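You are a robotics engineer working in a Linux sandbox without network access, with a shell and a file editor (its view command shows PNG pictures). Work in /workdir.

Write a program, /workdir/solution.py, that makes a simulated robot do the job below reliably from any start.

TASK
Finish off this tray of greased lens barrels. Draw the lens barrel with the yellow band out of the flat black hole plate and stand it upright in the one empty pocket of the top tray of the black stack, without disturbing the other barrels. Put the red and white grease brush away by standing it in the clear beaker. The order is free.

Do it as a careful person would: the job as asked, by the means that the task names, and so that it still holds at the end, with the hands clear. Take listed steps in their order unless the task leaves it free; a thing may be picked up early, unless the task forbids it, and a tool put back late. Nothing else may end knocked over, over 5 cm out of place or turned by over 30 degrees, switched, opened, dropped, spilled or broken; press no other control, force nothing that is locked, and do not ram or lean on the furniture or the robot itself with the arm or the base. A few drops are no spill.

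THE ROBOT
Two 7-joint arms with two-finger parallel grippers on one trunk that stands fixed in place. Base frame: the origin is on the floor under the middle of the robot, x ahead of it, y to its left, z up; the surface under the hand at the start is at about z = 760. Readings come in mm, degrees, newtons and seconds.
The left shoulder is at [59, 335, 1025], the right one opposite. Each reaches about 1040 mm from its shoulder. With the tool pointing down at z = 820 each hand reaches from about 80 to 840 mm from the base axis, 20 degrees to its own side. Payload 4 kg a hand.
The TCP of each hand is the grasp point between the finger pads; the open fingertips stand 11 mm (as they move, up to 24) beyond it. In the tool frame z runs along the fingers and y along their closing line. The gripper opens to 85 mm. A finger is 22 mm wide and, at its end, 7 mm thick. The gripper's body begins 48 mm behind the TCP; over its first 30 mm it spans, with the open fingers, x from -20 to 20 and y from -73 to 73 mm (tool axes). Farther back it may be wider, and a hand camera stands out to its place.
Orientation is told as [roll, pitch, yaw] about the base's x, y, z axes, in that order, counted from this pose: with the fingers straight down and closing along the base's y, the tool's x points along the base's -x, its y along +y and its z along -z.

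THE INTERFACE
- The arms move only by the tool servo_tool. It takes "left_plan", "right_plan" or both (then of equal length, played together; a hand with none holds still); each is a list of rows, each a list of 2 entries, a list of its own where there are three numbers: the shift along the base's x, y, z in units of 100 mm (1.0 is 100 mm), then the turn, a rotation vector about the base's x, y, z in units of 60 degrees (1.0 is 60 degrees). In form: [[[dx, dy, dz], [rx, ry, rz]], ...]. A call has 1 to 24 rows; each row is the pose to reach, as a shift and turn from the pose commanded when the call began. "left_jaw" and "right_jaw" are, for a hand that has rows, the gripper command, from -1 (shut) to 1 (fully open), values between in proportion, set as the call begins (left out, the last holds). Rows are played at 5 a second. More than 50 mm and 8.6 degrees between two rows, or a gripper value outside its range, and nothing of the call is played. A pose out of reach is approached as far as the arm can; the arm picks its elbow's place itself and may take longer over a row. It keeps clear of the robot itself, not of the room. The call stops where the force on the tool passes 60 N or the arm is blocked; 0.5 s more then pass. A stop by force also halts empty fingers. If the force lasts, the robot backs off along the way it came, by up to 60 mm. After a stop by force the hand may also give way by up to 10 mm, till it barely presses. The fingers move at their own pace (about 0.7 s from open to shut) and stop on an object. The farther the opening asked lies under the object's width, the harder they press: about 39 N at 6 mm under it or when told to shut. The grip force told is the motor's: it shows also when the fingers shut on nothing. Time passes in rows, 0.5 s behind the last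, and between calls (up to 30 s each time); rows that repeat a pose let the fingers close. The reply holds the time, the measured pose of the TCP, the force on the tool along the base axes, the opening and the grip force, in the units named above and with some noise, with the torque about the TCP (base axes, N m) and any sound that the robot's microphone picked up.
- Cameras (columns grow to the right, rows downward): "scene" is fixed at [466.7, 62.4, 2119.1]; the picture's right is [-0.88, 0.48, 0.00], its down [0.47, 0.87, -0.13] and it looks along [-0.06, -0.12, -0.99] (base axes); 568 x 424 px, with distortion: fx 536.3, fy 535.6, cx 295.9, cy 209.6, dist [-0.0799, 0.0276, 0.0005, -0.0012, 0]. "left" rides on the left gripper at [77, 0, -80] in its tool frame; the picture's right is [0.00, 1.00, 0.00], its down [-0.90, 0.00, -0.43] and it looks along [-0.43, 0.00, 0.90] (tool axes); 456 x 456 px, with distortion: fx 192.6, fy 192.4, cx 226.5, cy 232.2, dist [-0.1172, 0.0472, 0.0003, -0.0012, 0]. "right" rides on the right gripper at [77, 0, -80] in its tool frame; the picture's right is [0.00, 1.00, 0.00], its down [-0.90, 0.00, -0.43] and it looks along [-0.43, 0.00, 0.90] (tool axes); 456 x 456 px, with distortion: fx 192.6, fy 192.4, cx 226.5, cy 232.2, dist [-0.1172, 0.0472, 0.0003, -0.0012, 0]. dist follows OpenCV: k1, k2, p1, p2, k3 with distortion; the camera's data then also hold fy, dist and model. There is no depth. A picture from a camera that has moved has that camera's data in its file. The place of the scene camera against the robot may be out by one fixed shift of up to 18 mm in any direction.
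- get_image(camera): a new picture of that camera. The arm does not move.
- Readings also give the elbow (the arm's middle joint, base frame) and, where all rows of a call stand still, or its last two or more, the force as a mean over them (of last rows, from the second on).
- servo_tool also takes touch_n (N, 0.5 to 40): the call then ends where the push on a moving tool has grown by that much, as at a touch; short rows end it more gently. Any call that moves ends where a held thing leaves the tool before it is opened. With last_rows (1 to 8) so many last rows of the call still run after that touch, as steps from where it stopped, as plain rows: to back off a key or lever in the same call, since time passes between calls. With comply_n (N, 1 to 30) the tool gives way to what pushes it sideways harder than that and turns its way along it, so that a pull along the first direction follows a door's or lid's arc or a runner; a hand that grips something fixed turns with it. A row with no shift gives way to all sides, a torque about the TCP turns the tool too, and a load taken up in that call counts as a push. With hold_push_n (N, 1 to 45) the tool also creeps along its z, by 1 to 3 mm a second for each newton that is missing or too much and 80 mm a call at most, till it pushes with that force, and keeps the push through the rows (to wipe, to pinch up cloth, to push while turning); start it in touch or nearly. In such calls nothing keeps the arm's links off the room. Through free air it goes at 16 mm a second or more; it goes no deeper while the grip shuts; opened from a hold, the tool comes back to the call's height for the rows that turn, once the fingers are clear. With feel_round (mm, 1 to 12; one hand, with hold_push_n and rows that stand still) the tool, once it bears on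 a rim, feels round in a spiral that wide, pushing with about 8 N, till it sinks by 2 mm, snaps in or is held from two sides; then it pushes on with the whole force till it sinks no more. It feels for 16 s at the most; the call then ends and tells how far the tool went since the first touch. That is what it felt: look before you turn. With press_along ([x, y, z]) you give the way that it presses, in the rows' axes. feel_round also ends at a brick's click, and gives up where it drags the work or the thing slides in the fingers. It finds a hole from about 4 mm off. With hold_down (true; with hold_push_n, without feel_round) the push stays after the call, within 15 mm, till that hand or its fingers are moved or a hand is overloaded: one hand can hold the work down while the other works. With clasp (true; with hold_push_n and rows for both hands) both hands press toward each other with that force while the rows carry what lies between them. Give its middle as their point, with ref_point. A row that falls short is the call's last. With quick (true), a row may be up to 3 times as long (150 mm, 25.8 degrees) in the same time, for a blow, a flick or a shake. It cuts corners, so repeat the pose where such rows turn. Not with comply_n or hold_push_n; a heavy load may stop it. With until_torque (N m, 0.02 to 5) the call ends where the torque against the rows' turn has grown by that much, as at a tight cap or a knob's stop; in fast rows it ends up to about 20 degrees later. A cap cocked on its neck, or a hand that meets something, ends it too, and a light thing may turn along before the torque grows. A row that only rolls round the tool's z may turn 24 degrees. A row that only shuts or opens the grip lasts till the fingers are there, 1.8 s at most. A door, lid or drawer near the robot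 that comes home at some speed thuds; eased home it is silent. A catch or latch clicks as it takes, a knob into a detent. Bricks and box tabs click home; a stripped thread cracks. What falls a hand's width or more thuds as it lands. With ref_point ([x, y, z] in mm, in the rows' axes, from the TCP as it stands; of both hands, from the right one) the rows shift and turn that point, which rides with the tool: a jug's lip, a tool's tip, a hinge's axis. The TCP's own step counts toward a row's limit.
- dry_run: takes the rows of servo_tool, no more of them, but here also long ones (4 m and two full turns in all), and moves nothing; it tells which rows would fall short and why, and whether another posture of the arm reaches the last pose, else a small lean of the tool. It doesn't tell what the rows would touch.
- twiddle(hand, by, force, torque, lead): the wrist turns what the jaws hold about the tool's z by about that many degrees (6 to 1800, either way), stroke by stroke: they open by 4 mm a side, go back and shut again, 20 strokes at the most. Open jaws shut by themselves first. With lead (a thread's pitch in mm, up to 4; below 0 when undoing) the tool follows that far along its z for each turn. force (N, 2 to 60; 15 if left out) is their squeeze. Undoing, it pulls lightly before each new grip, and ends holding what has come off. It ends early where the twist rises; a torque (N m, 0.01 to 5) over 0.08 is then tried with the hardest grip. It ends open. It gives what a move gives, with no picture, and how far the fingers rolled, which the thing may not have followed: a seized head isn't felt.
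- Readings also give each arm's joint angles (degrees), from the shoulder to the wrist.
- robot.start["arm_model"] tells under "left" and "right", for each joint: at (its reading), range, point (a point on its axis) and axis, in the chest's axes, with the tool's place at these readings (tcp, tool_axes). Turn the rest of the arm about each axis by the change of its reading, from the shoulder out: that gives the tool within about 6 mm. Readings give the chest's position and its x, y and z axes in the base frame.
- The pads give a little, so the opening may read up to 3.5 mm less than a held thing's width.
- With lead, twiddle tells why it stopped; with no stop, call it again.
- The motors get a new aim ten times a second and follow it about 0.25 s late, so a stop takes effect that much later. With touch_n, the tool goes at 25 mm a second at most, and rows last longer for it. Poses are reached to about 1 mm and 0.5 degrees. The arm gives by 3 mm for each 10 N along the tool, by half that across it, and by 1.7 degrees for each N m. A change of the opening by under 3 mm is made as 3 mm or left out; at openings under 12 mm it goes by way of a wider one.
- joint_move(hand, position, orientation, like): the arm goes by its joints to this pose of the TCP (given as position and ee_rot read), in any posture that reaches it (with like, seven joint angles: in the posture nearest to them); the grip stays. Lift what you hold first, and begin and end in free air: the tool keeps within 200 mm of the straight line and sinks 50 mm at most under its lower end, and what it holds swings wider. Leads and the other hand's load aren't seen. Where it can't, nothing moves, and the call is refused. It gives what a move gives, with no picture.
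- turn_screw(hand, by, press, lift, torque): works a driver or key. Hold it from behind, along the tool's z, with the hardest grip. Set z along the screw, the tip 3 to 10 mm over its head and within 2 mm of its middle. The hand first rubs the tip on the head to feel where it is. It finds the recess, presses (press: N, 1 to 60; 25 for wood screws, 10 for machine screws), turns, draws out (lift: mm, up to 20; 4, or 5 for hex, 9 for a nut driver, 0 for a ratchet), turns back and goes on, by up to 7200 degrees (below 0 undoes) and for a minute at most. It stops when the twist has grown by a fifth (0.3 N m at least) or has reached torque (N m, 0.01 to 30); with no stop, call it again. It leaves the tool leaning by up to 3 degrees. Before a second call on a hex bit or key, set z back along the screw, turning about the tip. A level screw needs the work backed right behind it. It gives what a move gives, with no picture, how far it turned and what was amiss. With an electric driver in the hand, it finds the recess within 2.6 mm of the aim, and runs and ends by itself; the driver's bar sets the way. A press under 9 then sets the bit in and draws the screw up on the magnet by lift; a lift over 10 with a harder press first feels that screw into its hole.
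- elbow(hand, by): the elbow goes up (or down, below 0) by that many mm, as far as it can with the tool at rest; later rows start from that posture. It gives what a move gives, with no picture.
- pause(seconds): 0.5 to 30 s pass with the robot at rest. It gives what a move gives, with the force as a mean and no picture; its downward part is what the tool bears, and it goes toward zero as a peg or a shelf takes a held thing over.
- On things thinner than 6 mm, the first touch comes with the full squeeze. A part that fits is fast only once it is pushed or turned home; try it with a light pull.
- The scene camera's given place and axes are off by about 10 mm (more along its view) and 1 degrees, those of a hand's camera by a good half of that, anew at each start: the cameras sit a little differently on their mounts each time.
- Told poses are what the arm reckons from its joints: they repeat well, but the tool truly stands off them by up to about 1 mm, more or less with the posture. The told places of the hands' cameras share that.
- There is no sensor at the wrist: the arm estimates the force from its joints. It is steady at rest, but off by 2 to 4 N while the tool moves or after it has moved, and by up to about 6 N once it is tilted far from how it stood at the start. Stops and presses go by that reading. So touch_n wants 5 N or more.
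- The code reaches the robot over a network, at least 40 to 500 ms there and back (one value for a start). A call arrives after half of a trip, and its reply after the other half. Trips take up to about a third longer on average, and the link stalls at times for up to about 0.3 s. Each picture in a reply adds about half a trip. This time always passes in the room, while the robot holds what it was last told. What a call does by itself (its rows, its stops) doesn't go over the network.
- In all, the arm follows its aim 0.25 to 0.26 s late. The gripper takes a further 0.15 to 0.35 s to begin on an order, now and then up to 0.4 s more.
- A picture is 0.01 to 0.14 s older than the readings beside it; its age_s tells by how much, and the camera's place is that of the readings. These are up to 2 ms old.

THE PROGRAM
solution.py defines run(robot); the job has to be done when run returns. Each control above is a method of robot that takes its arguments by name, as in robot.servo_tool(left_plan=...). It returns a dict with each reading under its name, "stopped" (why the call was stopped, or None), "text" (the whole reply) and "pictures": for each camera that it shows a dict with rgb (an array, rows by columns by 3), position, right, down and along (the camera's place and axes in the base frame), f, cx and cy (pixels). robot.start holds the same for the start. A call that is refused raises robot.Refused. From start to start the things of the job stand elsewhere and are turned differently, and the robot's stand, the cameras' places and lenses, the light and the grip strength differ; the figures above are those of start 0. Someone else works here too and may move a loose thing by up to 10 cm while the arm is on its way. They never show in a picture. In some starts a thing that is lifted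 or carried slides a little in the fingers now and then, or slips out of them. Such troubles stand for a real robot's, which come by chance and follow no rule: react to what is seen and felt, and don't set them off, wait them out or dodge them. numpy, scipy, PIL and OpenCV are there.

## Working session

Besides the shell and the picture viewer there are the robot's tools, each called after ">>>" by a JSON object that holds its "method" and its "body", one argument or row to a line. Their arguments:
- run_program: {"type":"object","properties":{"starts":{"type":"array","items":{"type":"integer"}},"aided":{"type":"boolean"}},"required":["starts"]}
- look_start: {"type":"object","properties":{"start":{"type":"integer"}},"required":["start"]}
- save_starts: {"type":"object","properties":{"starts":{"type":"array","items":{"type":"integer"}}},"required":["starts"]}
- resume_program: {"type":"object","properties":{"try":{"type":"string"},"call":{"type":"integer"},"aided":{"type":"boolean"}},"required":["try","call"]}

Start 0 reads:
time_s: 0.0
left_position: [422.7, 180.5, 1156.5]
left_ee_rot: [-0.1, 0.0, -0.1]
left_wrist_force: [0.0, 0.0, 0.0]
left_ft_torque: [0.0, 0.0, 0.0]
left_finger_gap: 85.1
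left_grasp_force: 0.1
left_joint angles: [-6.0, 14.1, -38.6, 73.1, 8.8, 95.6, 149.2]
left_elbow: [158.0, 346.9, 1433.9]
right_position: [423.3, -180.0, 1134.6]
right_ee_rot: [0.0, 0.0, -0.1]
right_wrist_force: [0.0, 0.0, 0.0]
right_ft_torque: [0.0, 0.0, 0.0]
right_finger_gap: 85.1
right_grasp_force: 0.1
right_joint angles: [-2.6, 13.3, -33.1, 77.2, 7.2, 91.5, 150.3]
right_elbow: [153.3, -340.8, 1435.0]
chest position: [0.0, 0.1, 1024.8]
chest axes: [[1.0, -0.0002, 0.0], [0.0002, 1.0, 0.0], [0.0, 0.0, 1.0]]
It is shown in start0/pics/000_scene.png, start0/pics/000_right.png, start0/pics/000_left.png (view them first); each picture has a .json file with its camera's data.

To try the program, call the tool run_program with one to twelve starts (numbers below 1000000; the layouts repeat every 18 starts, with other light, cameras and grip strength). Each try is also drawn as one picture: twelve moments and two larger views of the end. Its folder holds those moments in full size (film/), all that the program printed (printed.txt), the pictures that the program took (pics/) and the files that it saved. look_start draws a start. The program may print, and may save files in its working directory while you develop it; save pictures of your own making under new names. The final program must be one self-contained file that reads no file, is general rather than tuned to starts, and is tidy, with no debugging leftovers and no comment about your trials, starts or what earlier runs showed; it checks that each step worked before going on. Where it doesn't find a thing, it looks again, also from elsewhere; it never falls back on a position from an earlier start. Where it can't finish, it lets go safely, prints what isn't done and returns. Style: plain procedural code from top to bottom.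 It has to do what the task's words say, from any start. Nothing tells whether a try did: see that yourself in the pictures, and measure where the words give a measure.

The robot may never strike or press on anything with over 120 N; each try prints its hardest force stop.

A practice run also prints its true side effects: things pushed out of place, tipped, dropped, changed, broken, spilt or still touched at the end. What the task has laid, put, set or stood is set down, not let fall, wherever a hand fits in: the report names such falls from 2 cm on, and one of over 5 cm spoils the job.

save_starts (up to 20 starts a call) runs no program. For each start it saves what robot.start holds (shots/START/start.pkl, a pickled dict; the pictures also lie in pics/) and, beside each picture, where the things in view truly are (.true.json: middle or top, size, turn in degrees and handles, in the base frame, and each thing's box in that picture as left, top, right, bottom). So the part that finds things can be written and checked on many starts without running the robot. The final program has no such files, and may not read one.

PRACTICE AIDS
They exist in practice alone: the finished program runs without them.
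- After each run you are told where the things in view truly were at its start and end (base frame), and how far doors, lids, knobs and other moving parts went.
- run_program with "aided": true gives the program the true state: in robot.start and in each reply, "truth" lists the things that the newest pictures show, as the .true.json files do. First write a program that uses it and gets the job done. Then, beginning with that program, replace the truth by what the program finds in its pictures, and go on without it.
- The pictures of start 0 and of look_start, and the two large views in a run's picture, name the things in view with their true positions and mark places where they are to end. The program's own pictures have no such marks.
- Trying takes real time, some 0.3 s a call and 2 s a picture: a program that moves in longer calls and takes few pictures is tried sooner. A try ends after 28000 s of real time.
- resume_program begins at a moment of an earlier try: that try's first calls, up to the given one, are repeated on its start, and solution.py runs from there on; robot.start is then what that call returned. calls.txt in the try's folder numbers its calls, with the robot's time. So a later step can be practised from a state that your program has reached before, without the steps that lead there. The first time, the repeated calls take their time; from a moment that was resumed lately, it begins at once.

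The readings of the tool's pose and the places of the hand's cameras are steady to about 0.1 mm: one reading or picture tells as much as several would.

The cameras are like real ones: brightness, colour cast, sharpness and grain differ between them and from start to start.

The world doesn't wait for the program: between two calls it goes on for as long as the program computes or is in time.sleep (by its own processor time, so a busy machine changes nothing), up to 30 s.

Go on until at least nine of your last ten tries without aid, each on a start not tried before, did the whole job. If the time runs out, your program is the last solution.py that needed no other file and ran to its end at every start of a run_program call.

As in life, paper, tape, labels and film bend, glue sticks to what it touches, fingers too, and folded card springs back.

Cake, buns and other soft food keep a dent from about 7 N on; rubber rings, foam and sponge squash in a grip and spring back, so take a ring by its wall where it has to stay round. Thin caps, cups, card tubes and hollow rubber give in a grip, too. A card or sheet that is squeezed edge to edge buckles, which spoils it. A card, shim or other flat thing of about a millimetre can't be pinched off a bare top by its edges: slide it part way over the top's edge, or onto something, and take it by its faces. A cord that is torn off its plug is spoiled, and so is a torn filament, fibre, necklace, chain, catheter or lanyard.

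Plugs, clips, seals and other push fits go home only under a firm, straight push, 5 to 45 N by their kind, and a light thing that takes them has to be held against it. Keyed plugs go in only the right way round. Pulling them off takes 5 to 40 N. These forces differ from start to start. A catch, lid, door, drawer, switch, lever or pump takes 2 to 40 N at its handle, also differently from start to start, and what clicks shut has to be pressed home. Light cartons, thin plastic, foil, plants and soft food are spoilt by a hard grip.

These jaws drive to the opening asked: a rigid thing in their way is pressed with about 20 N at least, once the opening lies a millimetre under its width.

```bash
cd /workdir; ls -laR . | head -50; for f in start0/pics/*.json; do echo $f; cat $f; echo; done; nproc; free -g; python3 -c "import cv2, scipy, numpy; print(cv2.__version__, scipy.__version__, numpy.__version__)"
```

```text
.:
total 16
drwxr-xr-x  4 agent agent 4096 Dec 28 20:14 .
drwxr-xr-x 22 root  root  4096 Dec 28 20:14 ..
drwxr-xr-x  2 agent agent 4096 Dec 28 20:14 pics
drwxr-xr-x  3 agent agent 4096 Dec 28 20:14 start0

./pics:
total 8
drwxr-xr-x 2 agent agent 4096 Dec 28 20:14 .
drwxr-xr-x 4 agent agent 4096 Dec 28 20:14 ..

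./start0:
total 12
drwxr-xr-x 3 agent agent 4096 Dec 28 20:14 .
drwxr-xr-x 4 agent agent 4096 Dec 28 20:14 ..
drwxr-xr-x 2 agent agent 4096 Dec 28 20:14 pics

./start0/pics:
total 948
drwxr-xr-x 2 agent agent   4096 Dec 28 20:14 .
drwxr-xr-x 3 agent agent   4096 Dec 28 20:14 ..
-rw-r--r-- 1 agent agent    273 Jan  1  1970 000_left.json
-rw-r--r-- 1 agent agent 322541 Jan  1  1970 000_left.png
-rw-r--r-- 1 agent agent    272 Jan  1  1970 000_right.json
-rw-r--r-- 1 agent agent 279066 Jan  1  1970 000_right.png
-rw-r--r-- 1 agent agent    273 Jan  1  1970 000_scene.json
-rw-r--r-- 1 agent agent 340253 Jan  1  1970 000_scene.png
start0/pics/000_left.json
{"position": [346.3, 180.8, 1236.7], "right": [0.0003, 1.0, -0.0014], "down": [0.9021, 0.0002, 0.4315], "along": [0.4315, -0.0013, -0.9021], "f": 192.6, "cx": 226.5, "cy": 232.2, "fy": 192.4, "dist": [-0.1172, 0.0472, 0.0003, -0.0012, 0], "model": "radial", "age_s": 0.093}
start0/pics/000_right.json
{"position": [346.2, -180.1, 1214.5], "right": [0.0016, 1.0, -0.0004], "down": [0.902, -0.0013, 0.4318], "along": [0.4318, -0.001, -0.902], "f": 192.6, "cx": 226.5, "cy": 232.2, "fy": 192.4, "dist": [-0.1172, 0.0472, 0.0003, -0.0012, 0], "model": "radial", "age_s": 0.088}
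start0/pics/000_scene.json
{"position": [466.7, 62.4, 2119.1], "right": [-0.8788, 0.4772, 0.0], "down": [0.4731, 0.8711, -0.1321], "along": [-0.063, -0.1161, -0.9912], "f": 536.3, "cx": 295.9, "cy": 209.6, "fy": 535.6, "dist": [-0.0799, 0.0276, 0.0005, -0.0012, 0], "model": "radial", "age_s": 0.097}
2
               total        used        free      shared  buff/cache   available
Mem:               3           0           3           0           0           3
Swap:              0           0           0
4.12.0 1.16.1 2.3.5
```

View /workdir/start0/pics/000_scene.png

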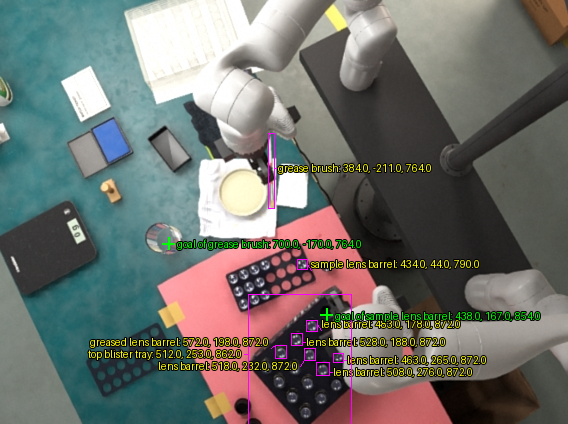

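View /workdir/start0/pics/000_right.png

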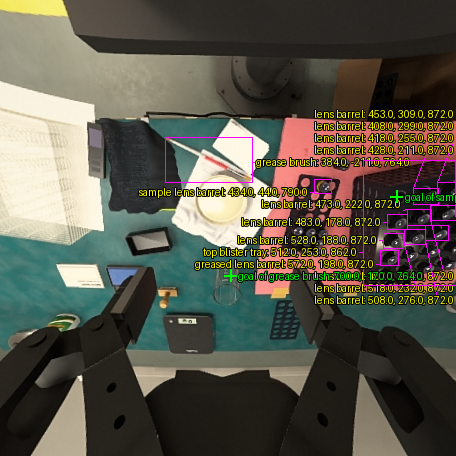

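View /workdir/start0/pics/000_left.png

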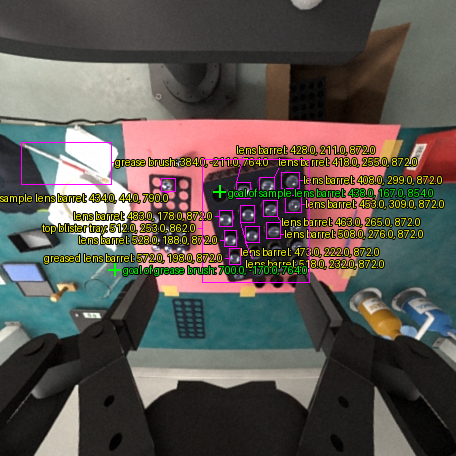

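>>> {"method": "save_starts", "body": {
  "starts": [0,1,2,3,4,5,6,7,8,9,10,11,12,13,14,15,16,17]
}}

```text
shots/0: start.pkl, pics/000_scene.true.json, pics/000_right.true.json, pics/000_left.true.json
shots/1: start.pkl, pics/000_scene.true.json, pics/000_right.true.json, pics/000_left.true.json
shots/2: start.pkl, pics/000_scene.true.json, pics/000_right.true.json, pics/000_left.true.json
shots/3: start.pkl, pics/000_scene.true.json, pics/000_right.true.json, pics/000_left.true.json
shots/4: start.pkl, pics/000_scene.true.json, pics/000_right.true.json, pics/000_left.true.json
shots/5: start.pkl, pics/000_scene.true.json, pics/000_right.true.json, pics/000_left.true.json
shots/6: start.pkl, pics/000_scene.true.json, pics/000_right.true.json, pics/000_left.true.json
shots/7: start.pkl, pics/000_scene.true.json, pics/000_right.true.json, pics/000_left.true.json
shots/8: start.pkl, pics/000_scene.true.json, pics/000_right.true.json, pics/000_left.true.json
shots/9: start.pkl, pics/000_scene.true.json, pics/000_right.true.json, pics/000_left.true.json
shots/10: start.pkl, pics/000_scene.true.json, pics/000_right.true.json, pics/000_left.true.json
shots/11: start.pkl, pics/000_scene.true.json, pics/000_right.true.json, pics/000_left.true.json
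shots/12: start.pkl, pics/000_scene.true.json, pics/000_right.true.json, pics/000_left.true.json
shots/13: start.pkl, pics/000_scene.true.json, pics/000_right.true.json, pics/000_left.true.json
shots/14: start.pkl, pics/000_scene.true.json, pics/000_right.true.json, pics/000_left.true.json
shots/15: start.pkl, pics/000_scene.true.json, pics/000_right.true.json, pics/000_left.true.json
shots/16: start.pkl, pics/000_scene.true.json, pics/000_right.true.json, pics/000_left.true.json
shots/17: start.pkl, pics/000_scene.true.json, pics/000_right.true.json, pics/000_left.true.json
```

```bash
cd /workdir; ls -R shots/0; python3 -c "
import pickle,json
s=pickle.load(open('shots/0/start.pkl','rb'))
for k,v in s.items():
    if k=='pictures':
        for c,p in v.items():
            print(c,{a:(b if a!='rgb' else b.shape) for a,b in p.items()})
    else: print(k,v)
"; cat shots/0/pics/000_scene.true.json; echo; cat shots/0/pics/000_left.true.json
```

```text
shots/0:
pics
start.pkl

shots/0/pics:
000_left.json
000_left.png
000_left.true.json
000_right.json
000_right.png
000_right.true.json
000_scene.json
000_scene.png
000_scene.true.json
stopped None
text time_s: 0.0
left_position: [422.7, 180.5, 1156.5]
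left_ee_rot: [-0.1, 0.0, -0.1]
left_wrist_force: [0.0, 0.0, 0.0]
left_ft_torque: [0.0, 0.0, 0.0]
left_finger_gap: 85.1
left_grasp_force: 0.1
left_joint angles: [-6.0, 14.1, -38.6, 73.1, 8.8, 95.6, 149.2]
left_elbow: [158.0, 346.9, 1433.9]
right_position: [423.3, -180.0, 1134.6]
right_ee_rot: [0.0, 0.0, -0.1]
right_wrist_force: [0.0, 0.0, 0.0]
right_ft_torque: [0.0, 0.0, 0.0]
right_finger_gap: 85.1
right_grasp_force: 0.1
right_joint angles: [-2.6, 13.3, -33.1, 77.2, 7.2, 91.5, 150.3]
right_elbow: [153.3, -340.8, 1435.0]
chest position: [0.0, 0.1, 1024.8]
chest axes: [[1.0, -0.0002, 0.0], [0.0002, 1.0, 0.0], [0.0, 0.0, 1.0]]
time_s 0.0
left_position [422.7, 180.5, 1156.5]
left_ee_rot [-0.1, 0.0, -0.1]
left_wrist_force [0.0, 0.0, 0.0]
left_ft_torque [0.0, 0.0, 0.0]
left_finger_gap 85.1
left_grasp_force 0.1
left_joint angles [-6.0, 14.1, -38.6, 73.1, 8.8, 95.6, 149.2]
left_elbow [158.0, 346.9, 1433.9]
right_position [423.3, -180.0, 1134.6]
right_ee_rot [0.0, 0.0, -0.1]
right_wrist_force [0.0, 0.0, 0.0]
right_ft_torque [0.0, 0.0, 0.0]
right_finger_gap 85.1
right_grasp_force 0.1
right_joint angles [-2.6, 13.3, -33.1, 77.2, 7.2, 91.5, 150.3]
right_elbow [153.3, -340.8, 1435.0]
chest position [0.0, 0.1, 1024.8]
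chest axes [[1.0, -0.0002, 0.0], [0.0002, 1.0, 0.0], [0.0, 0.0, 1.0]]
scene {'position': array([ 466.7,   62.4, 2119.1]), 'right': array([-0.8788,  0.4772,  0.    ]), 'down': array([ 0.4731,  0.8711, -0.1321]), 'along': array([-0.063 , -0.1161, -0.9912]), 'f': 536.3, 'cx': 295.9, 'cy': 209.6, 'fy': 535.6, 'dist': array([-0.0799,  0.0276,  0.0005, -0.0012,  0.    ]), 'model': 'radial', 'age_s': 0.097, 'rgb': (424, 568, 3)}
right {'position': array([ 346.2, -180.1, 1214.5]), 'right': array([ 1.6e-03,  1.0e+00, -4.0e-04]), 'down': array([ 0.902 , -0.0013,  0.4318]), 'along': array([ 0.4318, -0.001 , -0.902 ]), 'f': 192.6, 'cx': 226.5, 'cy': 232.2, 'fy': 192.4, 'dist': array([-0.1172,  0.0472,  0.0003, -0.0012,  0.    ]), 'model': 'radial', 'age_s': 0.088, 'rgb': (456, 456, 3)}
left {'position': array([ 346.3,  180.8, 1236.7]), 'right': array([ 3.0e-04,  1.0e+00, -1.4e-03]), 'down': array([9.021e-01, 2.000e-04, 4.315e-01]), 'along': array([ 0.4315, -0.0013, -0.9021]), 'f': 192.6, 'cx': 226.5, 'cy': 232.2, 'fy': 192.4, 'dist': array([-0.1172,  0.0472,  0.0003, -0.0012,  0.    ]), 'model': 'radial', 'age_s': 0.093, 'rgb': (456, 456, 3)}
arm_model {'left': {'at': [-6.03, 14.13, -38.62, 73.12, 8.76, 95.65, 149.19], 'range': [[-175.0, 175.0], [-126.0, 126.0], [-175.0, 175.0], [2.0, 145.0], [-175.0, 175.0], [-117.0, 117.0], [-175.0, 175.0]], 'point': [[60.0, 330.0, -128.4], [59.4, 335.3, 0.0], [109.9, 347.1, 204.0], [157.6, 347.1, 409.0], [332.4, 235.4, 430.6], [422.8, 181.1, 441.1], [422.7, 180.8, 273.6]], 'axis': [[0.0, 0.0, -1.0], [-0.105, 0.9945, 0.0], [0.2428, 0.0256, 0.9697], [0.5199, 0.8405, -0.1524], [0.8542, -0.5104, 0.099], [0.513, 0.8584, -0.0008], [0.0002, -0.001, -1.0]], 'slides': [False, False, False, False, False, False, False], 'tcp': [422.7, 180.7, 131.6], 'tool_axes':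 [[-1.0, 0.0009, -0.0002], [0.0009, 1.0, -0.0011], [0.0002, -0.001, -1.0]]}, 'right': {'at': [-2.64, 13.33, -33.1, 77.22, 7.24, 91.52, 150.34], 'range': [[-175.0, 175.0], [-126.0, 126.0], [-175.0, 175.0], [2.0, 145.0], [-175.0, 175.0], [-117.0, 117.0], [-175.0, 175.0]], 'point': [[60.0, -330.0, -128.4], [59.8, -335.4, 0.0], [107.9, -344.0, 204.7], [153.2, -340.7, 410.2], [331.3, -232.5, 416.6], [423.4, -180.1, 419.5], [423.3, -179.9, 252.0]], 'axis': [[0.0, 0.0, 1.0], [0.0461, 0.9989, 0.0], [-0.2303, 0.0106, -0.9731], [-0.4922, 0.8613, 0.1259], [-0.8696, -0.493, -0.0268], [-0.4932, 0.8699, -0.0001], [-0.0003, 0.0, 1.0]], 'slides': [False, False, False, False, False, False, False], 'tcp': [423.4, -179.9, 110.0], 'tool_axes': [[-1.0, 0.0019, -0.0003], [0.0019, 1.0, 0.0], [0.0003, 0.0, -1.0]]}}
{"time_s": 0.0, "things": [{"name": "sample lens barrel", "centre": [434.0, 44.0, 790.0], "size": [24.0, 24.0, 36.0], "yaw": -90.0, "tilt": 0, "foot_top_z": [772.0, 808.0], "box": [297, 259, 307, 269]}, {"name": "front right pocket", "top": [438.0, 167.0, 854.0], "size": [28.0, 28.0], "yaw": -77.0}, {"name": "grease brush", "centre": [384.0, -211.0, 764.0], "size": [210.0, 9.0, 8.0], "yaw": 65.0, "tilt": 0, "foot_top_z": [760.0, 769.0], "box": [268, 133, 274, 208]}, {"name": "beaker", "top": [700.0, -170.0, 764.0], "size": [47.0, 47.0], "yaw": -90.0}, {"name": "lens barrel", "centre": [428.0, 211.0, 872.0], "size": [24.0, 24.0, 36.0], "yaw": -90.0, "tilt": 0, "foot_top_z": [854.0, 890.0]}, {"name": "lens barrel", "centre": [483.0, 178.0, 872.0], "size": [24.0, 24.0, 36.0], "yaw": -90.0, "tilt": 0, "foot_top_z": [854.0, 890.0], "box": [306, 320, 317, 331]}, {"name": "lens barrel", "centre": [473.0, 222.0, 872.0], "size": [24.0, 24.0, 36.0], "yaw": -90.0, "tilt": 0, "foot_top_z": [854.0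, 890.0]}, {"name": "lens barrel", "centre": [418.0, 255.0, 872.0], "size": [24.0, 24.0, 36.0], "yaw": -90.0, "tilt": 0, "foot_top_z": [854.0, 890.0]}, {"name": "lens barrel", "centre": [463.0, 265.0, 872.0], "size": [24.0, 24.0, 36.0], "yaw": -90.0, "tilt": 0, "foot_top_z": [854.0, 890.0], "box": [333, 353, 343, 362]}, {"name": "lens barrel", "centre": [528.0, 188.0, 872.0], "size": [24.0, 24.0, 36.0], "yaw": -90.0, "tilt": 0, "foot_top_z": [854.0, 890.0], "box": [291, 333, 302, 345]}, {"name": "lens barrel", "centre": [518.0, 232.0, 872.0], "size": [24.0, 24.0, 36.0], "yaw": -90.0, "tilt": 0, "foot_top_z": [854.0, 890.0], "box": [304, 348, 315, 360]}, {"name": "lens barrel", "centre": [408.0, 299.0, 872.0], "size": [24.0, 24.0, 36.0], "yaw": -90.0, "tilt": 0, "foot_top_z": [854.0, 890.0]}, {"name": "lens barrel", "centre": [508.0, 276.0, 872.0], "size": [24.0, 24.0, 36.0], "yaw": -90.0, "tilt": 0, "foot_top_z": [854.0, 890.0], "box": [316, 362, 329, 375]}, {"name": "lens barrel", "centre": [453.0, 309.0, 872.0], "size": [24.0, 24.0, 36.0], "yaw": -90.0, "tilt": 0, "foot_top_z": [854.0, 890.0]}, {"name": "top blister tray", "centre": [512.0, 253.0, 862.0], "size": [198.0, 248.0, 20.0], "yaw": -77.0, "tilt": 0, "foot_top_z": [852.0, 872.0], "box": [248, 294, 351, 428]}, {"name": "greased lens barrel", "centre": [572.0, 198.0, 872.0], "size": [24.0, 24.0, 36.0], "yaw": -137.0, "tilt": 0, "foot_top_z": [854.0, 890.0], "box": [275, 345, 286, 358]}]}
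{"time_s": 0.0, "things": [{"name": "sample lens barrel", "centre": [434.0, 44.0, 790.0], "size": [24.0, 24.0, 36.0], "yaw": -90.0, "tilt": 0, "foot_top_z": [772.0, 808.0], "box": [161, 178, 175, 191]}, {"name": "front right pocket", "top": [438.0, 167.0, 854.0], "size": [28.0, 28.0], "yaw": -77.0}, {"name": "grease brush", "centre": [384.0, -211.0, 764.0], "size": [210.0, 9.0, 8.0], "yaw": 65.0, "tilt": 0, "foot_top_z": [760.0, 769.0], "box": [21, 142, 111, 184]}, {"name": "beaker", "top": [700.0, -170.0, 764.0], "size": [47.0, 47.0], "yaw": -90.0}, {"name": "lens barrel", "centre": [428.0, 211.0, 872.0], "size": [24.0, 24.0, 36.0], "yaw": -90.0, "tilt": 0, "foot_top_z": [854.0, 890.0], "box": [236, 182, 250, 198]}, {"name": "lens barrel", "centre": [483.0, 178.0, 872.0], "size": [24.0, 24.0, 36.0], "yaw": -90.0, "tilt": 0, "foot_top_z": [854.0, 890.0], "box": [219, 210, 232, 226]}, {"name": "lens barrel", "centre": [473.0, 222.0, 872.0], "size": [24.0, 24.0, 36.0], "yaw": -90.0, "tilt": 0, "foot_top_z": [854.0, 890.0], "box": [240, 205, 254, 222]}, {"name": "lens barrel", "centre": [418.0, 255.0, 872.0], "size": [24.0, 24.0, 36.0], "yaw": -90.0, "tilt": 0, "foot_top_z": [854.0, 890.0], "box": [259, 177, 274, 194]}, {"name": "lens barrel", "centre": [463.0, 265.0, 872.0], "size": [24.0, 24.0, 36.0], "yaw": -90.0, "tilt": 0, "foot_top_z": [854.0, 890.0], "box": [263, 200, 277, 216]}, {"name": "lens barrel", "centre": [528.0, 188.0, 872.0], "size": [24.0, 24.0, 36.0], "yaw": -90.0, "tilt": 0, "foot_top_z": [854.0, 890.0], "box": [224, 230, 236, 246]}, {"name": "lens barrel", "centre": [518.0, 232.0, 872.0], "size": [24.0, 24.0, 36.0], "yaw": -90.0, "tilt": 0, "foot_top_z": [854.0, 890.0], "box": [245, 226, 259, 242]}, {"name": "lens barrel", "centre": [408.0, 299.0, 872.0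], "size": [24.0, 24.0, 36.0], "yaw": -90.0, "tilt": 0, "foot_top_z": [854.0, 890.0], "box": [281, 172, 299, 188]}, {"name": "lens barrel", "centre": [508.0, 276.0, 872.0], "size": [24.0, 24.0, 36.0], "yaw": -90.0, "tilt": 0, "foot_top_z": [854.0, 890.0], "box": [266, 222, 280, 238]}, {"name": "lens barrel", "centre": [453.0, 309.0, 872.0], "size": [24.0, 24.0, 36.0], "yaw": -90.0, "tilt": 0, "foot_top_z": [854.0, 890.0], "box": [285, 195, 301, 212]}, {"name": "top blister tray", "centre": [512.0, 253.0, 862.0], "size": [198.0, 248.0, 20.0], "yaw": -77.0, "tilt": 0, "foot_top_z": [852.0, 872.0], "box": [202, 159, 309, 282]}, {"name": "greased lens barrel", "centre": [572.0, 198.0, 872.0], "size": [24.0, 24.0, 36.0], "yaw": -137.0, "tilt": 0, "foot_top_z": [854.0, 890.0], "box": [229, 248, 240, 264]}]}
```

```bash
cd /workdir; cat > tab.py <<'E'
import pickle,json,sys,glob
import numpy as np
for s in range(int(sys.argv[1]),int(sys.argv[2])):
    T={}
    for c in ['scene','left','right']:
        for t in json.load(open(f'shots/{s}/pics/000_{c}.true.json'))['things']:
            n=t['name']
            if n=='lens barrel': T.setdefault('bar',set()).add(tuple(t['centre']))
            else: T[n]=t
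    st=pickle.load(open(f'shots/{s}/start.pkl','rb'))
    print(s, st['left_position'], st['right_position'], st['chest position'], st['pictures']['scene']['position'], len(T.get('bar',[])))
    for n,t in T.items():
        if n!='bar': print('    ',n,t.get('centre',t.get('top')),t['size'],t['yaw'],t.get('tilt'),t.get('foot_top_z'))
E
python3 tab.py 0 18
```

```text
0 [422.7, 180.5, 1156.5] [423.3, -180.0, 1134.6] [0.0, 0.1, 1024.8] [ 466.7   62.4 2119.1] 10
     sample lens barrel [434.0, 44.0, 790.0] [24.0, 24.0, 36.0] -90.0 0 [772.0, 808.0]
     front right pocket [438.0, 167.0, 854.0] [28.0, 28.0] -77.0 None None
     grease brush [384.0, -211.0, 764.0] [210.0, 9.0, 8.0] 65.0 0 [760.0, 769.0]
     beaker [700.0, -170.0, 764.0] [47.0, 47.0] -90.0 None None
     top blister tray [512.0, 253.0, 862.0] [198.0, 248.0, 20.0] -77.0 0 [852.0, 872.0]
     greased lens barrel [572.0, 198.0, 872.0] [24.0, 24.0, 36.0] -137.0 0 [854.0, 890.0]
1 [425.7, 174.2, 1080.7] [409.8, -207.0, 1106.4] [-0.1, 0.0, 1024.7] [ 535.4   75.  1762.4] 11
     sample lens barrel [484.0, 44.0, 790.0] [24.0, 24.0, 36.0] -90.0 0 [772.0, 808.0]
     front right pocket [488.0, 167.0, 854.0] [28.0, 28.0] -77.0 None None
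     grease brush [434.0, -211.0, 764.0] [210.0, 9.0, 8.0] 65.0 0 [760.0, 769.0]
     beaker [750.0, -170.0, 764.0] [47.0, 47.0] -90.0 None None
     top blister tray [562.0, 253.0, 862.0] [198.0, 248.0, 20.0] -77.0 0 [852.0, 872.0]
2 [457.9, 45.0, 1144.2] [413.6, -352.1, 1150.9] [0.1, -0.1, 1024.7] [ 263.6 -118.3 1753.4] 10
     sample lens barrel [484.0, -56.0, 790.0] [24.0, 24.0, 36.0] -90.0 0 [772.0, 808.0]
     front right pocket [488.0, 67.0, 854.0] [28.0, 28.0] -77.0 None None
     grease brush [434.0, -311.0, 764.0] [210.0, 9.0, 8.0] 65.0 0 [760.0, 769.0]
     beaker [750.0, -270.0, 764.0] [47.0, 47.0] -90.0 None None
     top blister tray [562.0, 153.0, 862.0] [198.0, 248.0, 20.0] -77.0 0 [852.0, 872.0]
     greased lens barrel [622.0, 98.0, 872.0] [24.0, 24.0, 36.0] -137.0 0 [854.0, 890.0]
3 [445.6, 115.7, 1119.2] [413.9, -200.7, 1138.7] [0.0, -0.1, 1024.9] [ 577.5   61.9 1785. ] 10
     sample lens barrel [484.0, 44.0, 790.0] [24.0, 24.0, 36.0] -90.0 0 [772.0, 808.0]
     front right pocket [488.0, 167.0, 854.0] [28.0, 28.0] -77.0 None None
     grease brush [434.0, -211.0, 764.0] [210.0, 9.0, 8.0] 65.0 0 [760.0, 769.0]
     beaker [803.0, -165.0, 764.0] [47.0, 47.0] 170.0 None None
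     top blister tray [562.0, 253.0, 862.0] [198.0, 248.0, 20.0] -77.0 0 [852.0, 872.0]
     greased lens barrel [622.0, 198.0, 872.0] [24.0, 24.0, 36.0] -137.0 0 [854.0, 890.0]
4 [435.3, 148.1, 1066.0] [396.1, -233.0, 1135.6] [0.1, -0.1, 1024.8] [ 670.4   -6.5 1756.5] 11
     sample lens barrel [534.0, 44.0, 790.0] [24.0, 24.0, 36.0] -90.0 0 [772.0, 808.0]
     front right pocket [538.0, 167.0, 854.0] [28.0, 28.0] -77.0 None None
     grease brush [484.0, -211.0, 764.0] [210.0, 9.0, 8.0] 65.0 0 [760.0, 769.0]
     beaker [801.0, -131.0, 764.0] [47.0, 47.0] 103.0 None None
     top blister tray [612.0, 253.0, 862.0] [198.0, 248.0, 20.0] -77.0 0 [852.0, 872.0]
5 [405.0, 217.8, 1137.1] [431.7, -158.5, 1104.9] [-0.1, -0.1, 1024.9] [ 734.9   24.9 1759.6] 10
     sample lens barrel [584.0, 94.0, 790.0] [24.0, 24.0, 36.0] -90.0 0 [772.0, 808.0]
     front right pocket [588.0, 217.0, 854.0] [28.0, 28.0] -77.0 None None
     grease brush [534.0, -161.0, 764.0] [210.0, 9.0, 8.0] 65.0 0 [760.0, 769.0]
     beaker [850.0, -120.0, 764.0] [47.0, 47.0] -90.0 None NoneTraceback (most recent call last):
  File "/workdir/tab.py", line 13, in <module>
    if n!='bar': print('    ',n,t.get('centre',t.get('top')),t['size'],t['yaw'],t.get('tilt'),t.get('foot_top_z'))
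                                                             ~^^^^^^^^
KeyError: 'size'
```

```bash
cd /workdir; mkdir -p v; python3 -c "
import pickle,cv2,numpy as np
for cam in ['scene','left','right']:
  for g in range(3):
    ims=[]
    for s in range(6*g,6*g+6):
        st=pickle.load(open(f'shots/{s}/start.pkl','rb'))
        im=st['pictures'][cam]['rgb'][:,:,::-1].copy()
        cv2.putText(im,str(s),(5,20),0,0.7,(0,255,0),2)
        ims.append(im)
    h=max(i.shape[0] for i in ims);w=max(i.shape[1] for i in ims)
    ims=[cv2.copyMakeBorder(i,0,h-i.shape[0],0,w-i.shape[1],0) for i in ims]
    cv2.imwrite(f'v/{cam}{g}.png',np.vstack([np.hstack(ims[:3]),np.hstack(ims[3:])]))
"
```

```text
(no output)
```

```bash
cd /workdir; sed -i "s/t\['size'\],t\['yaw'\]/t.get('size'),t.get('yaw')/" tab.py; python3 tab.py 5 18
```

```text
5 [405.0, 217.8, 1137.1] [431.7, -158.5, 1104.9] [-0.1, -0.1, 1024.9] [ 734.9   24.9 1759.6] 10
     sample lens barrel [584.0, 94.0, 790.0] [24.0, 24.0, 36.0] -90.0 0 [772.0, 808.0]
     front right pocket [588.0, 217.0, 854.0] [28.0, 28.0] -77.0 None None
     grease brush [534.0, -161.0, 764.0] [210.0, 9.0, 8.0] 65.0 0 [760.0, 769.0]
     beaker [850.0, -120.0, 764.0] [47.0, 47.0] -90.0 None None
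     folded white wipe [507.0, -91.0, 765.0] None None None None
     black mesh dust cover [562.0, -321.0, 794.0] None None None None
6 [440.9, 129.1, 1074.1] [402.5, -222.6, 1126.7] [0.0, 0.0, 1024.8] [ 681.6   36.9 1767.6] 10
     sample lens barrel [484.0, 44.0, 790.0] [24.0, 24.0, 36.0] -90.0 0 [772.0, 808.0]
     front right pocket [488.0, 167.0, 854.0] [28.0, 28.0] -77.0 None None
     grease brush [434.0, -211.0, 764.0] [210.0, 9.0, 8.0] 65.0 0 [760.0, 769.0]
     beaker [795.0, -164.0, 764.0] [47.0, 47.0] 173.0 None None
     top blister tray [562.0, 253.0, 862.0] [198.0, 248.0, 20.0] -77.0 0 [852.0, 872.0]
     greased lens barrel [622.0, 198.0, 872.0] [24.0, 24.0, 36.0] -137.0 0 [854.0, 890.0]
7 [428.9, 166.9, 1077.4] [358.4, -115.7, 1166.3] [0.1, 0.0, 1024.9] [ 553.8 -197.7 1790.6] 11
     sample lens barrel [534.0, 94.0, 790.0] [24.0, 24.0, 36.0] -90.0 0 [772.0, 808.0]
     front right pocket [538.0, 217.0, 854.0] [28.0, 28.0] -77.0 None None
     grease brush [484.0, -161.0, 764.0] [210.0, 9.0, 8.0] 65.0 0 [760.0, 769.0]
     beaker [873.0, -122.0, 764.0] [47.0, 47.0] -147.0 None None
     top blister tray [612.0, 303.0, 862.0] [198.0, 248.0, 20.0] -77.0 0 [852.0, 872.0]
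8 [424.3, 176.8, 1139.9] [426.8, -170.6, 1139.9] [-0.0, 0.1, 1024.7] [ 652.7  190.5 1715.6] 11
     sample lens barrel [484.0, 44.0, 790.0] [24.0, 24.0, 36.0] -90.0 0 [772.0, 808.0]
     front right pocket [488.0, 167.0, 854.0] [28.0, 28.0] -77.0 None None
     grease brush [434.0, -211.0, 764.0] [210.0, 9.0, 8.0] 65.0 0 [760.0, 769.0]
     beaker [750.0, -170.0, 764.0] [47.0, 47.0] -90.0 None None
     top blister tray [562.0, 253.0, 862.0] [198.0, 248.0, 20.0] -77.0 0 [852.0, 872.0]
9 [455.5, 62.7, 1108.0] [452.1, -301.7, 1076.1] [0.1, -0.2, 1024.7] [ 705.2  -39.4 1744.7] 9
     sample lens barrel [484.0, -6.0, 790.0] [24.0, 24.0, 36.0] -90.0 0 [772.0, 808.0]
     front right pocket [488.0, 117.0, 854.0] [28.0, 28.0] -77.0 None None
     grease brush [434.0, -261.0, 764.0] [210.0, 9.0, 8.0] 65.0 0 [760.0, 769.0]
     beaker [750.0, -220.0, 764.0] [47.0, 47.0] -90.0 None None
     greased lens barrel [622.0, 148.0, 872.0] [24.0, 24.0, 36.0] -137.0 0 [854.0, 890.0]
     top blister tray [562.0, 203.0, 862.0] [198.0, 248.0, 20.0] -77.0 0 [852.0, 872.0]
     black mesh dust cover [462.0, -421.0, 794.0] None None None None
10 [434.6, 148.9, 1073.8] [424.6, -175.1, 1123.3] [-0.1, -0.1, 1024.7] [ 557.7   48.  1764.9] 10
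     sample lens barrel [484.0, 44.0, 790.0] [24.0, 24.0, 36.0] -90.0 0 [772.0, 808.0]
     front right pocket [488.0, 167.0, 854.0] [28.0, 28.0] -77.0 None None
     grease brush [434.0, -211.0, 764.0] [210.0, 9.0, 8.0] 65.0 0 [760.0, 769.0]
     beaker [750.0, -170.0, 764.0] [47.0, 47.0] -90.0 None None
     top blister tray [562.0, 254.0, 862.0] [198.0, 248.0, 20.0] -77.0 0 [852.0, 872.0]
     greased lens barrel [622.0, 198.0, 872.0] [24.0, 24.0, 36.0] -137.0 0 [854.0, 890.0]
11 [413.1, 202.1, 1082.7] [439.2, -135.9, 1107.8] [0.1, 0.0, 1024.7] [ 550.4 -141.3 1765. ] 11
     sample lens barrel [534.0, 94.0, 790.0] [24.0, 24.0, 36.0] -90.0 0 [772.0, 808.0]
     front right pocket [538.0, 217.0, 854.0] [28.0, 28.0] -77.0 None None
     grease brush [484.0, -161.0, 764.0] [210.0, 9.0, 8.0] 65.0 0 [760.0, 769.0]
     beaker [800.0, -120.0, 764.0] [47.0, 47.0] -90.0 None None
     top blister tray [612.0, 303.0, 862.0] [198.0, 248.0, 20.0] -77.0 0 [852.0, 872.0]
12 [443.3, 121.9, 1132.2] [420.5, -186.4, 1079.1] [0.2, -0.1, 1024.8] [ 575.1    3.7 1785.7] 10
     sample lens barrel [534.0, 44.0, 790.0] [24.0, 24.0, 36.0] -90.0 0 [772.0, 808.0]
     front right pocket [538.0, 167.0, 854.0] [28.0, 28.0] -77.0 None None
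     grease brush [484.0, -211.0, 764.0] [210.0, 9.0, 8.0] 65.0 0 [760.0, 769.0]
     beaker [858.0, -118.0, 764.0] [47.0, 47.0] -77.0 None None
     folded white wipe [457.0, -141.0, 765.0] None None None None
     top blister tray [612.0, 253.0, 862.0] [198.0, 248.0, 20.0] -77.0 0 [852.0, 872.0]
13 [454.2, 70.5, 1121.3] [409.0, -209.8, 1136.6] [0.1, -0.0, 1024.7] [ 689.2   67.2 1744.6] 11
     sample lens barrel [534.0, -6.0, 790.0] [24.0, 24.0, 36.0] -90.0 0 [772.0, 808.0]
     front right pocket [538.0, 117.0, 854.0] [28.0, 28.0] -77.0 None None
     grease brush [484.0, -261.0, 764.0] [210.0, 9.0, 8.0] 65.0 0 [760.0, 769.0]
     beaker [800.0, -220.0, 764.0] [47.0, 47.0] -90.0 None None
     top blister tray [612.0, 203.0, 862.0] [198.0, 248.0, 20.0] -77.0 0 [852.0, 872.0]
14 [404.4, 219.5, 1140.6] [428.0, -169.9, 1145.1] [-0.2, -0.0, 1025.1] [ 768.8   54.4 2112.8] 10
     sample lens barrel [434.0, 94.0, 790.0] [24.0, 24.0, 36.0] -90.0 0 [772.0, 808.0]
     front right pocket [438.0, 217.0, 854.0] [28.0, 28.0] -77.0 None None
     grease brush [384.0, -161.0, 764.0] [210.0, 9.0, 8.0] 65.0 0 [760.0, 769.0]
     beaker [751.0, -130.0, 764.0] [47.0, 47.0] -52.0 None None
     top blister tray [512.0, 303.0, 862.0] [198.0, 248.0, 20.0] -77.0 0 [852.0, 872.0]
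     greased lens barrel [572.0, 248.0, 872.0] [24.0, 24.0, 36.0] -137.0 0 [854.0, 890.0]
15 [420.6, 185.2, 1118.5] [396.3, -233.0, 1124.5] [-0.1, -0.1, 1024.8] [ 814.8 -122.7 2074.3] 11
     sample lens barrel [484.0, 44.0, 790.0] [24.0, 24.0, 36.0] -90.0 0 [772.0, 808.0]
     front right pocket [488.0, 167.0, 854.0] [28.0, 28.0] -77.0 None None
     grease brush [434.0, -211.0, 764.0] [210.0, 9.0, 8.0] 65.0 0 [760.0, 769.0]
     beaker [750.0, -170.0, 764.0] [47.0, 47.0] -90.0 None None
     top blister tray [562.0, 254.0, 862.0] [198.0, 248.0, 20.0] -77.0 0 [852.0, 872.0]
16 [439.1, 136.9, 1077.6] [426.9, -172.3, 1144.3] [0.1, -0.0, 1024.8] [ 760.   -55.  1729.2] 10
     sample lens barrel [484.0, 44.0, 790.0] [24.0, 24.0, 36.0] -90.0 0 [772.0, 808.0]
     front right pocket [488.0, 167.0, 854.0] [28.0, 28.0] -77.0 None None
     grease brush [434.0, -211.0, 764.0] [210.0, 9.0, 8.0] 65.0 0 [760.0, 769.0]
     beaker [763.0, -129.0, 764.0] [47.0, 47.0] -65.0 None None
     top blister tray [562.0, 253.0, 862.0] [198.0, 248.0, 20.0] -77.0 0 [852.0, 872.0]
     greased lens barrel [622.0, 198.0, 872.0] [24.0, 24.0, 36.0] -137.0 0 [854.0, 890.0]
17 [406.0, 215.9, 1151.1] [427.8, -168.4, 1153.2] [0.1, 0.2, 1024.8] [ 703.4  -31.9 1743.4] 11
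     sample lens barrel [484.0, 94.0, 790.0] [24.0, 24.0, 36.0] -90.0 0 [772.0, 808.0]
     front right pocket [488.0, 217.0, 854.0] [28.0, 28.0] -77.0 None None
     grease brush [434.0, -161.0, 764.0] [210.0, 9.0, 8.0] 65.0 0 [760.0, 769.0]
     beaker [750.0, -120.0, 764.0] [47.0, 47.0] -90.0 None None
     top blister tray [562.0, 303.0, 862.0] [198.0, 248.0, 20.0] -77.0 0 [852.0, 872.0]
```

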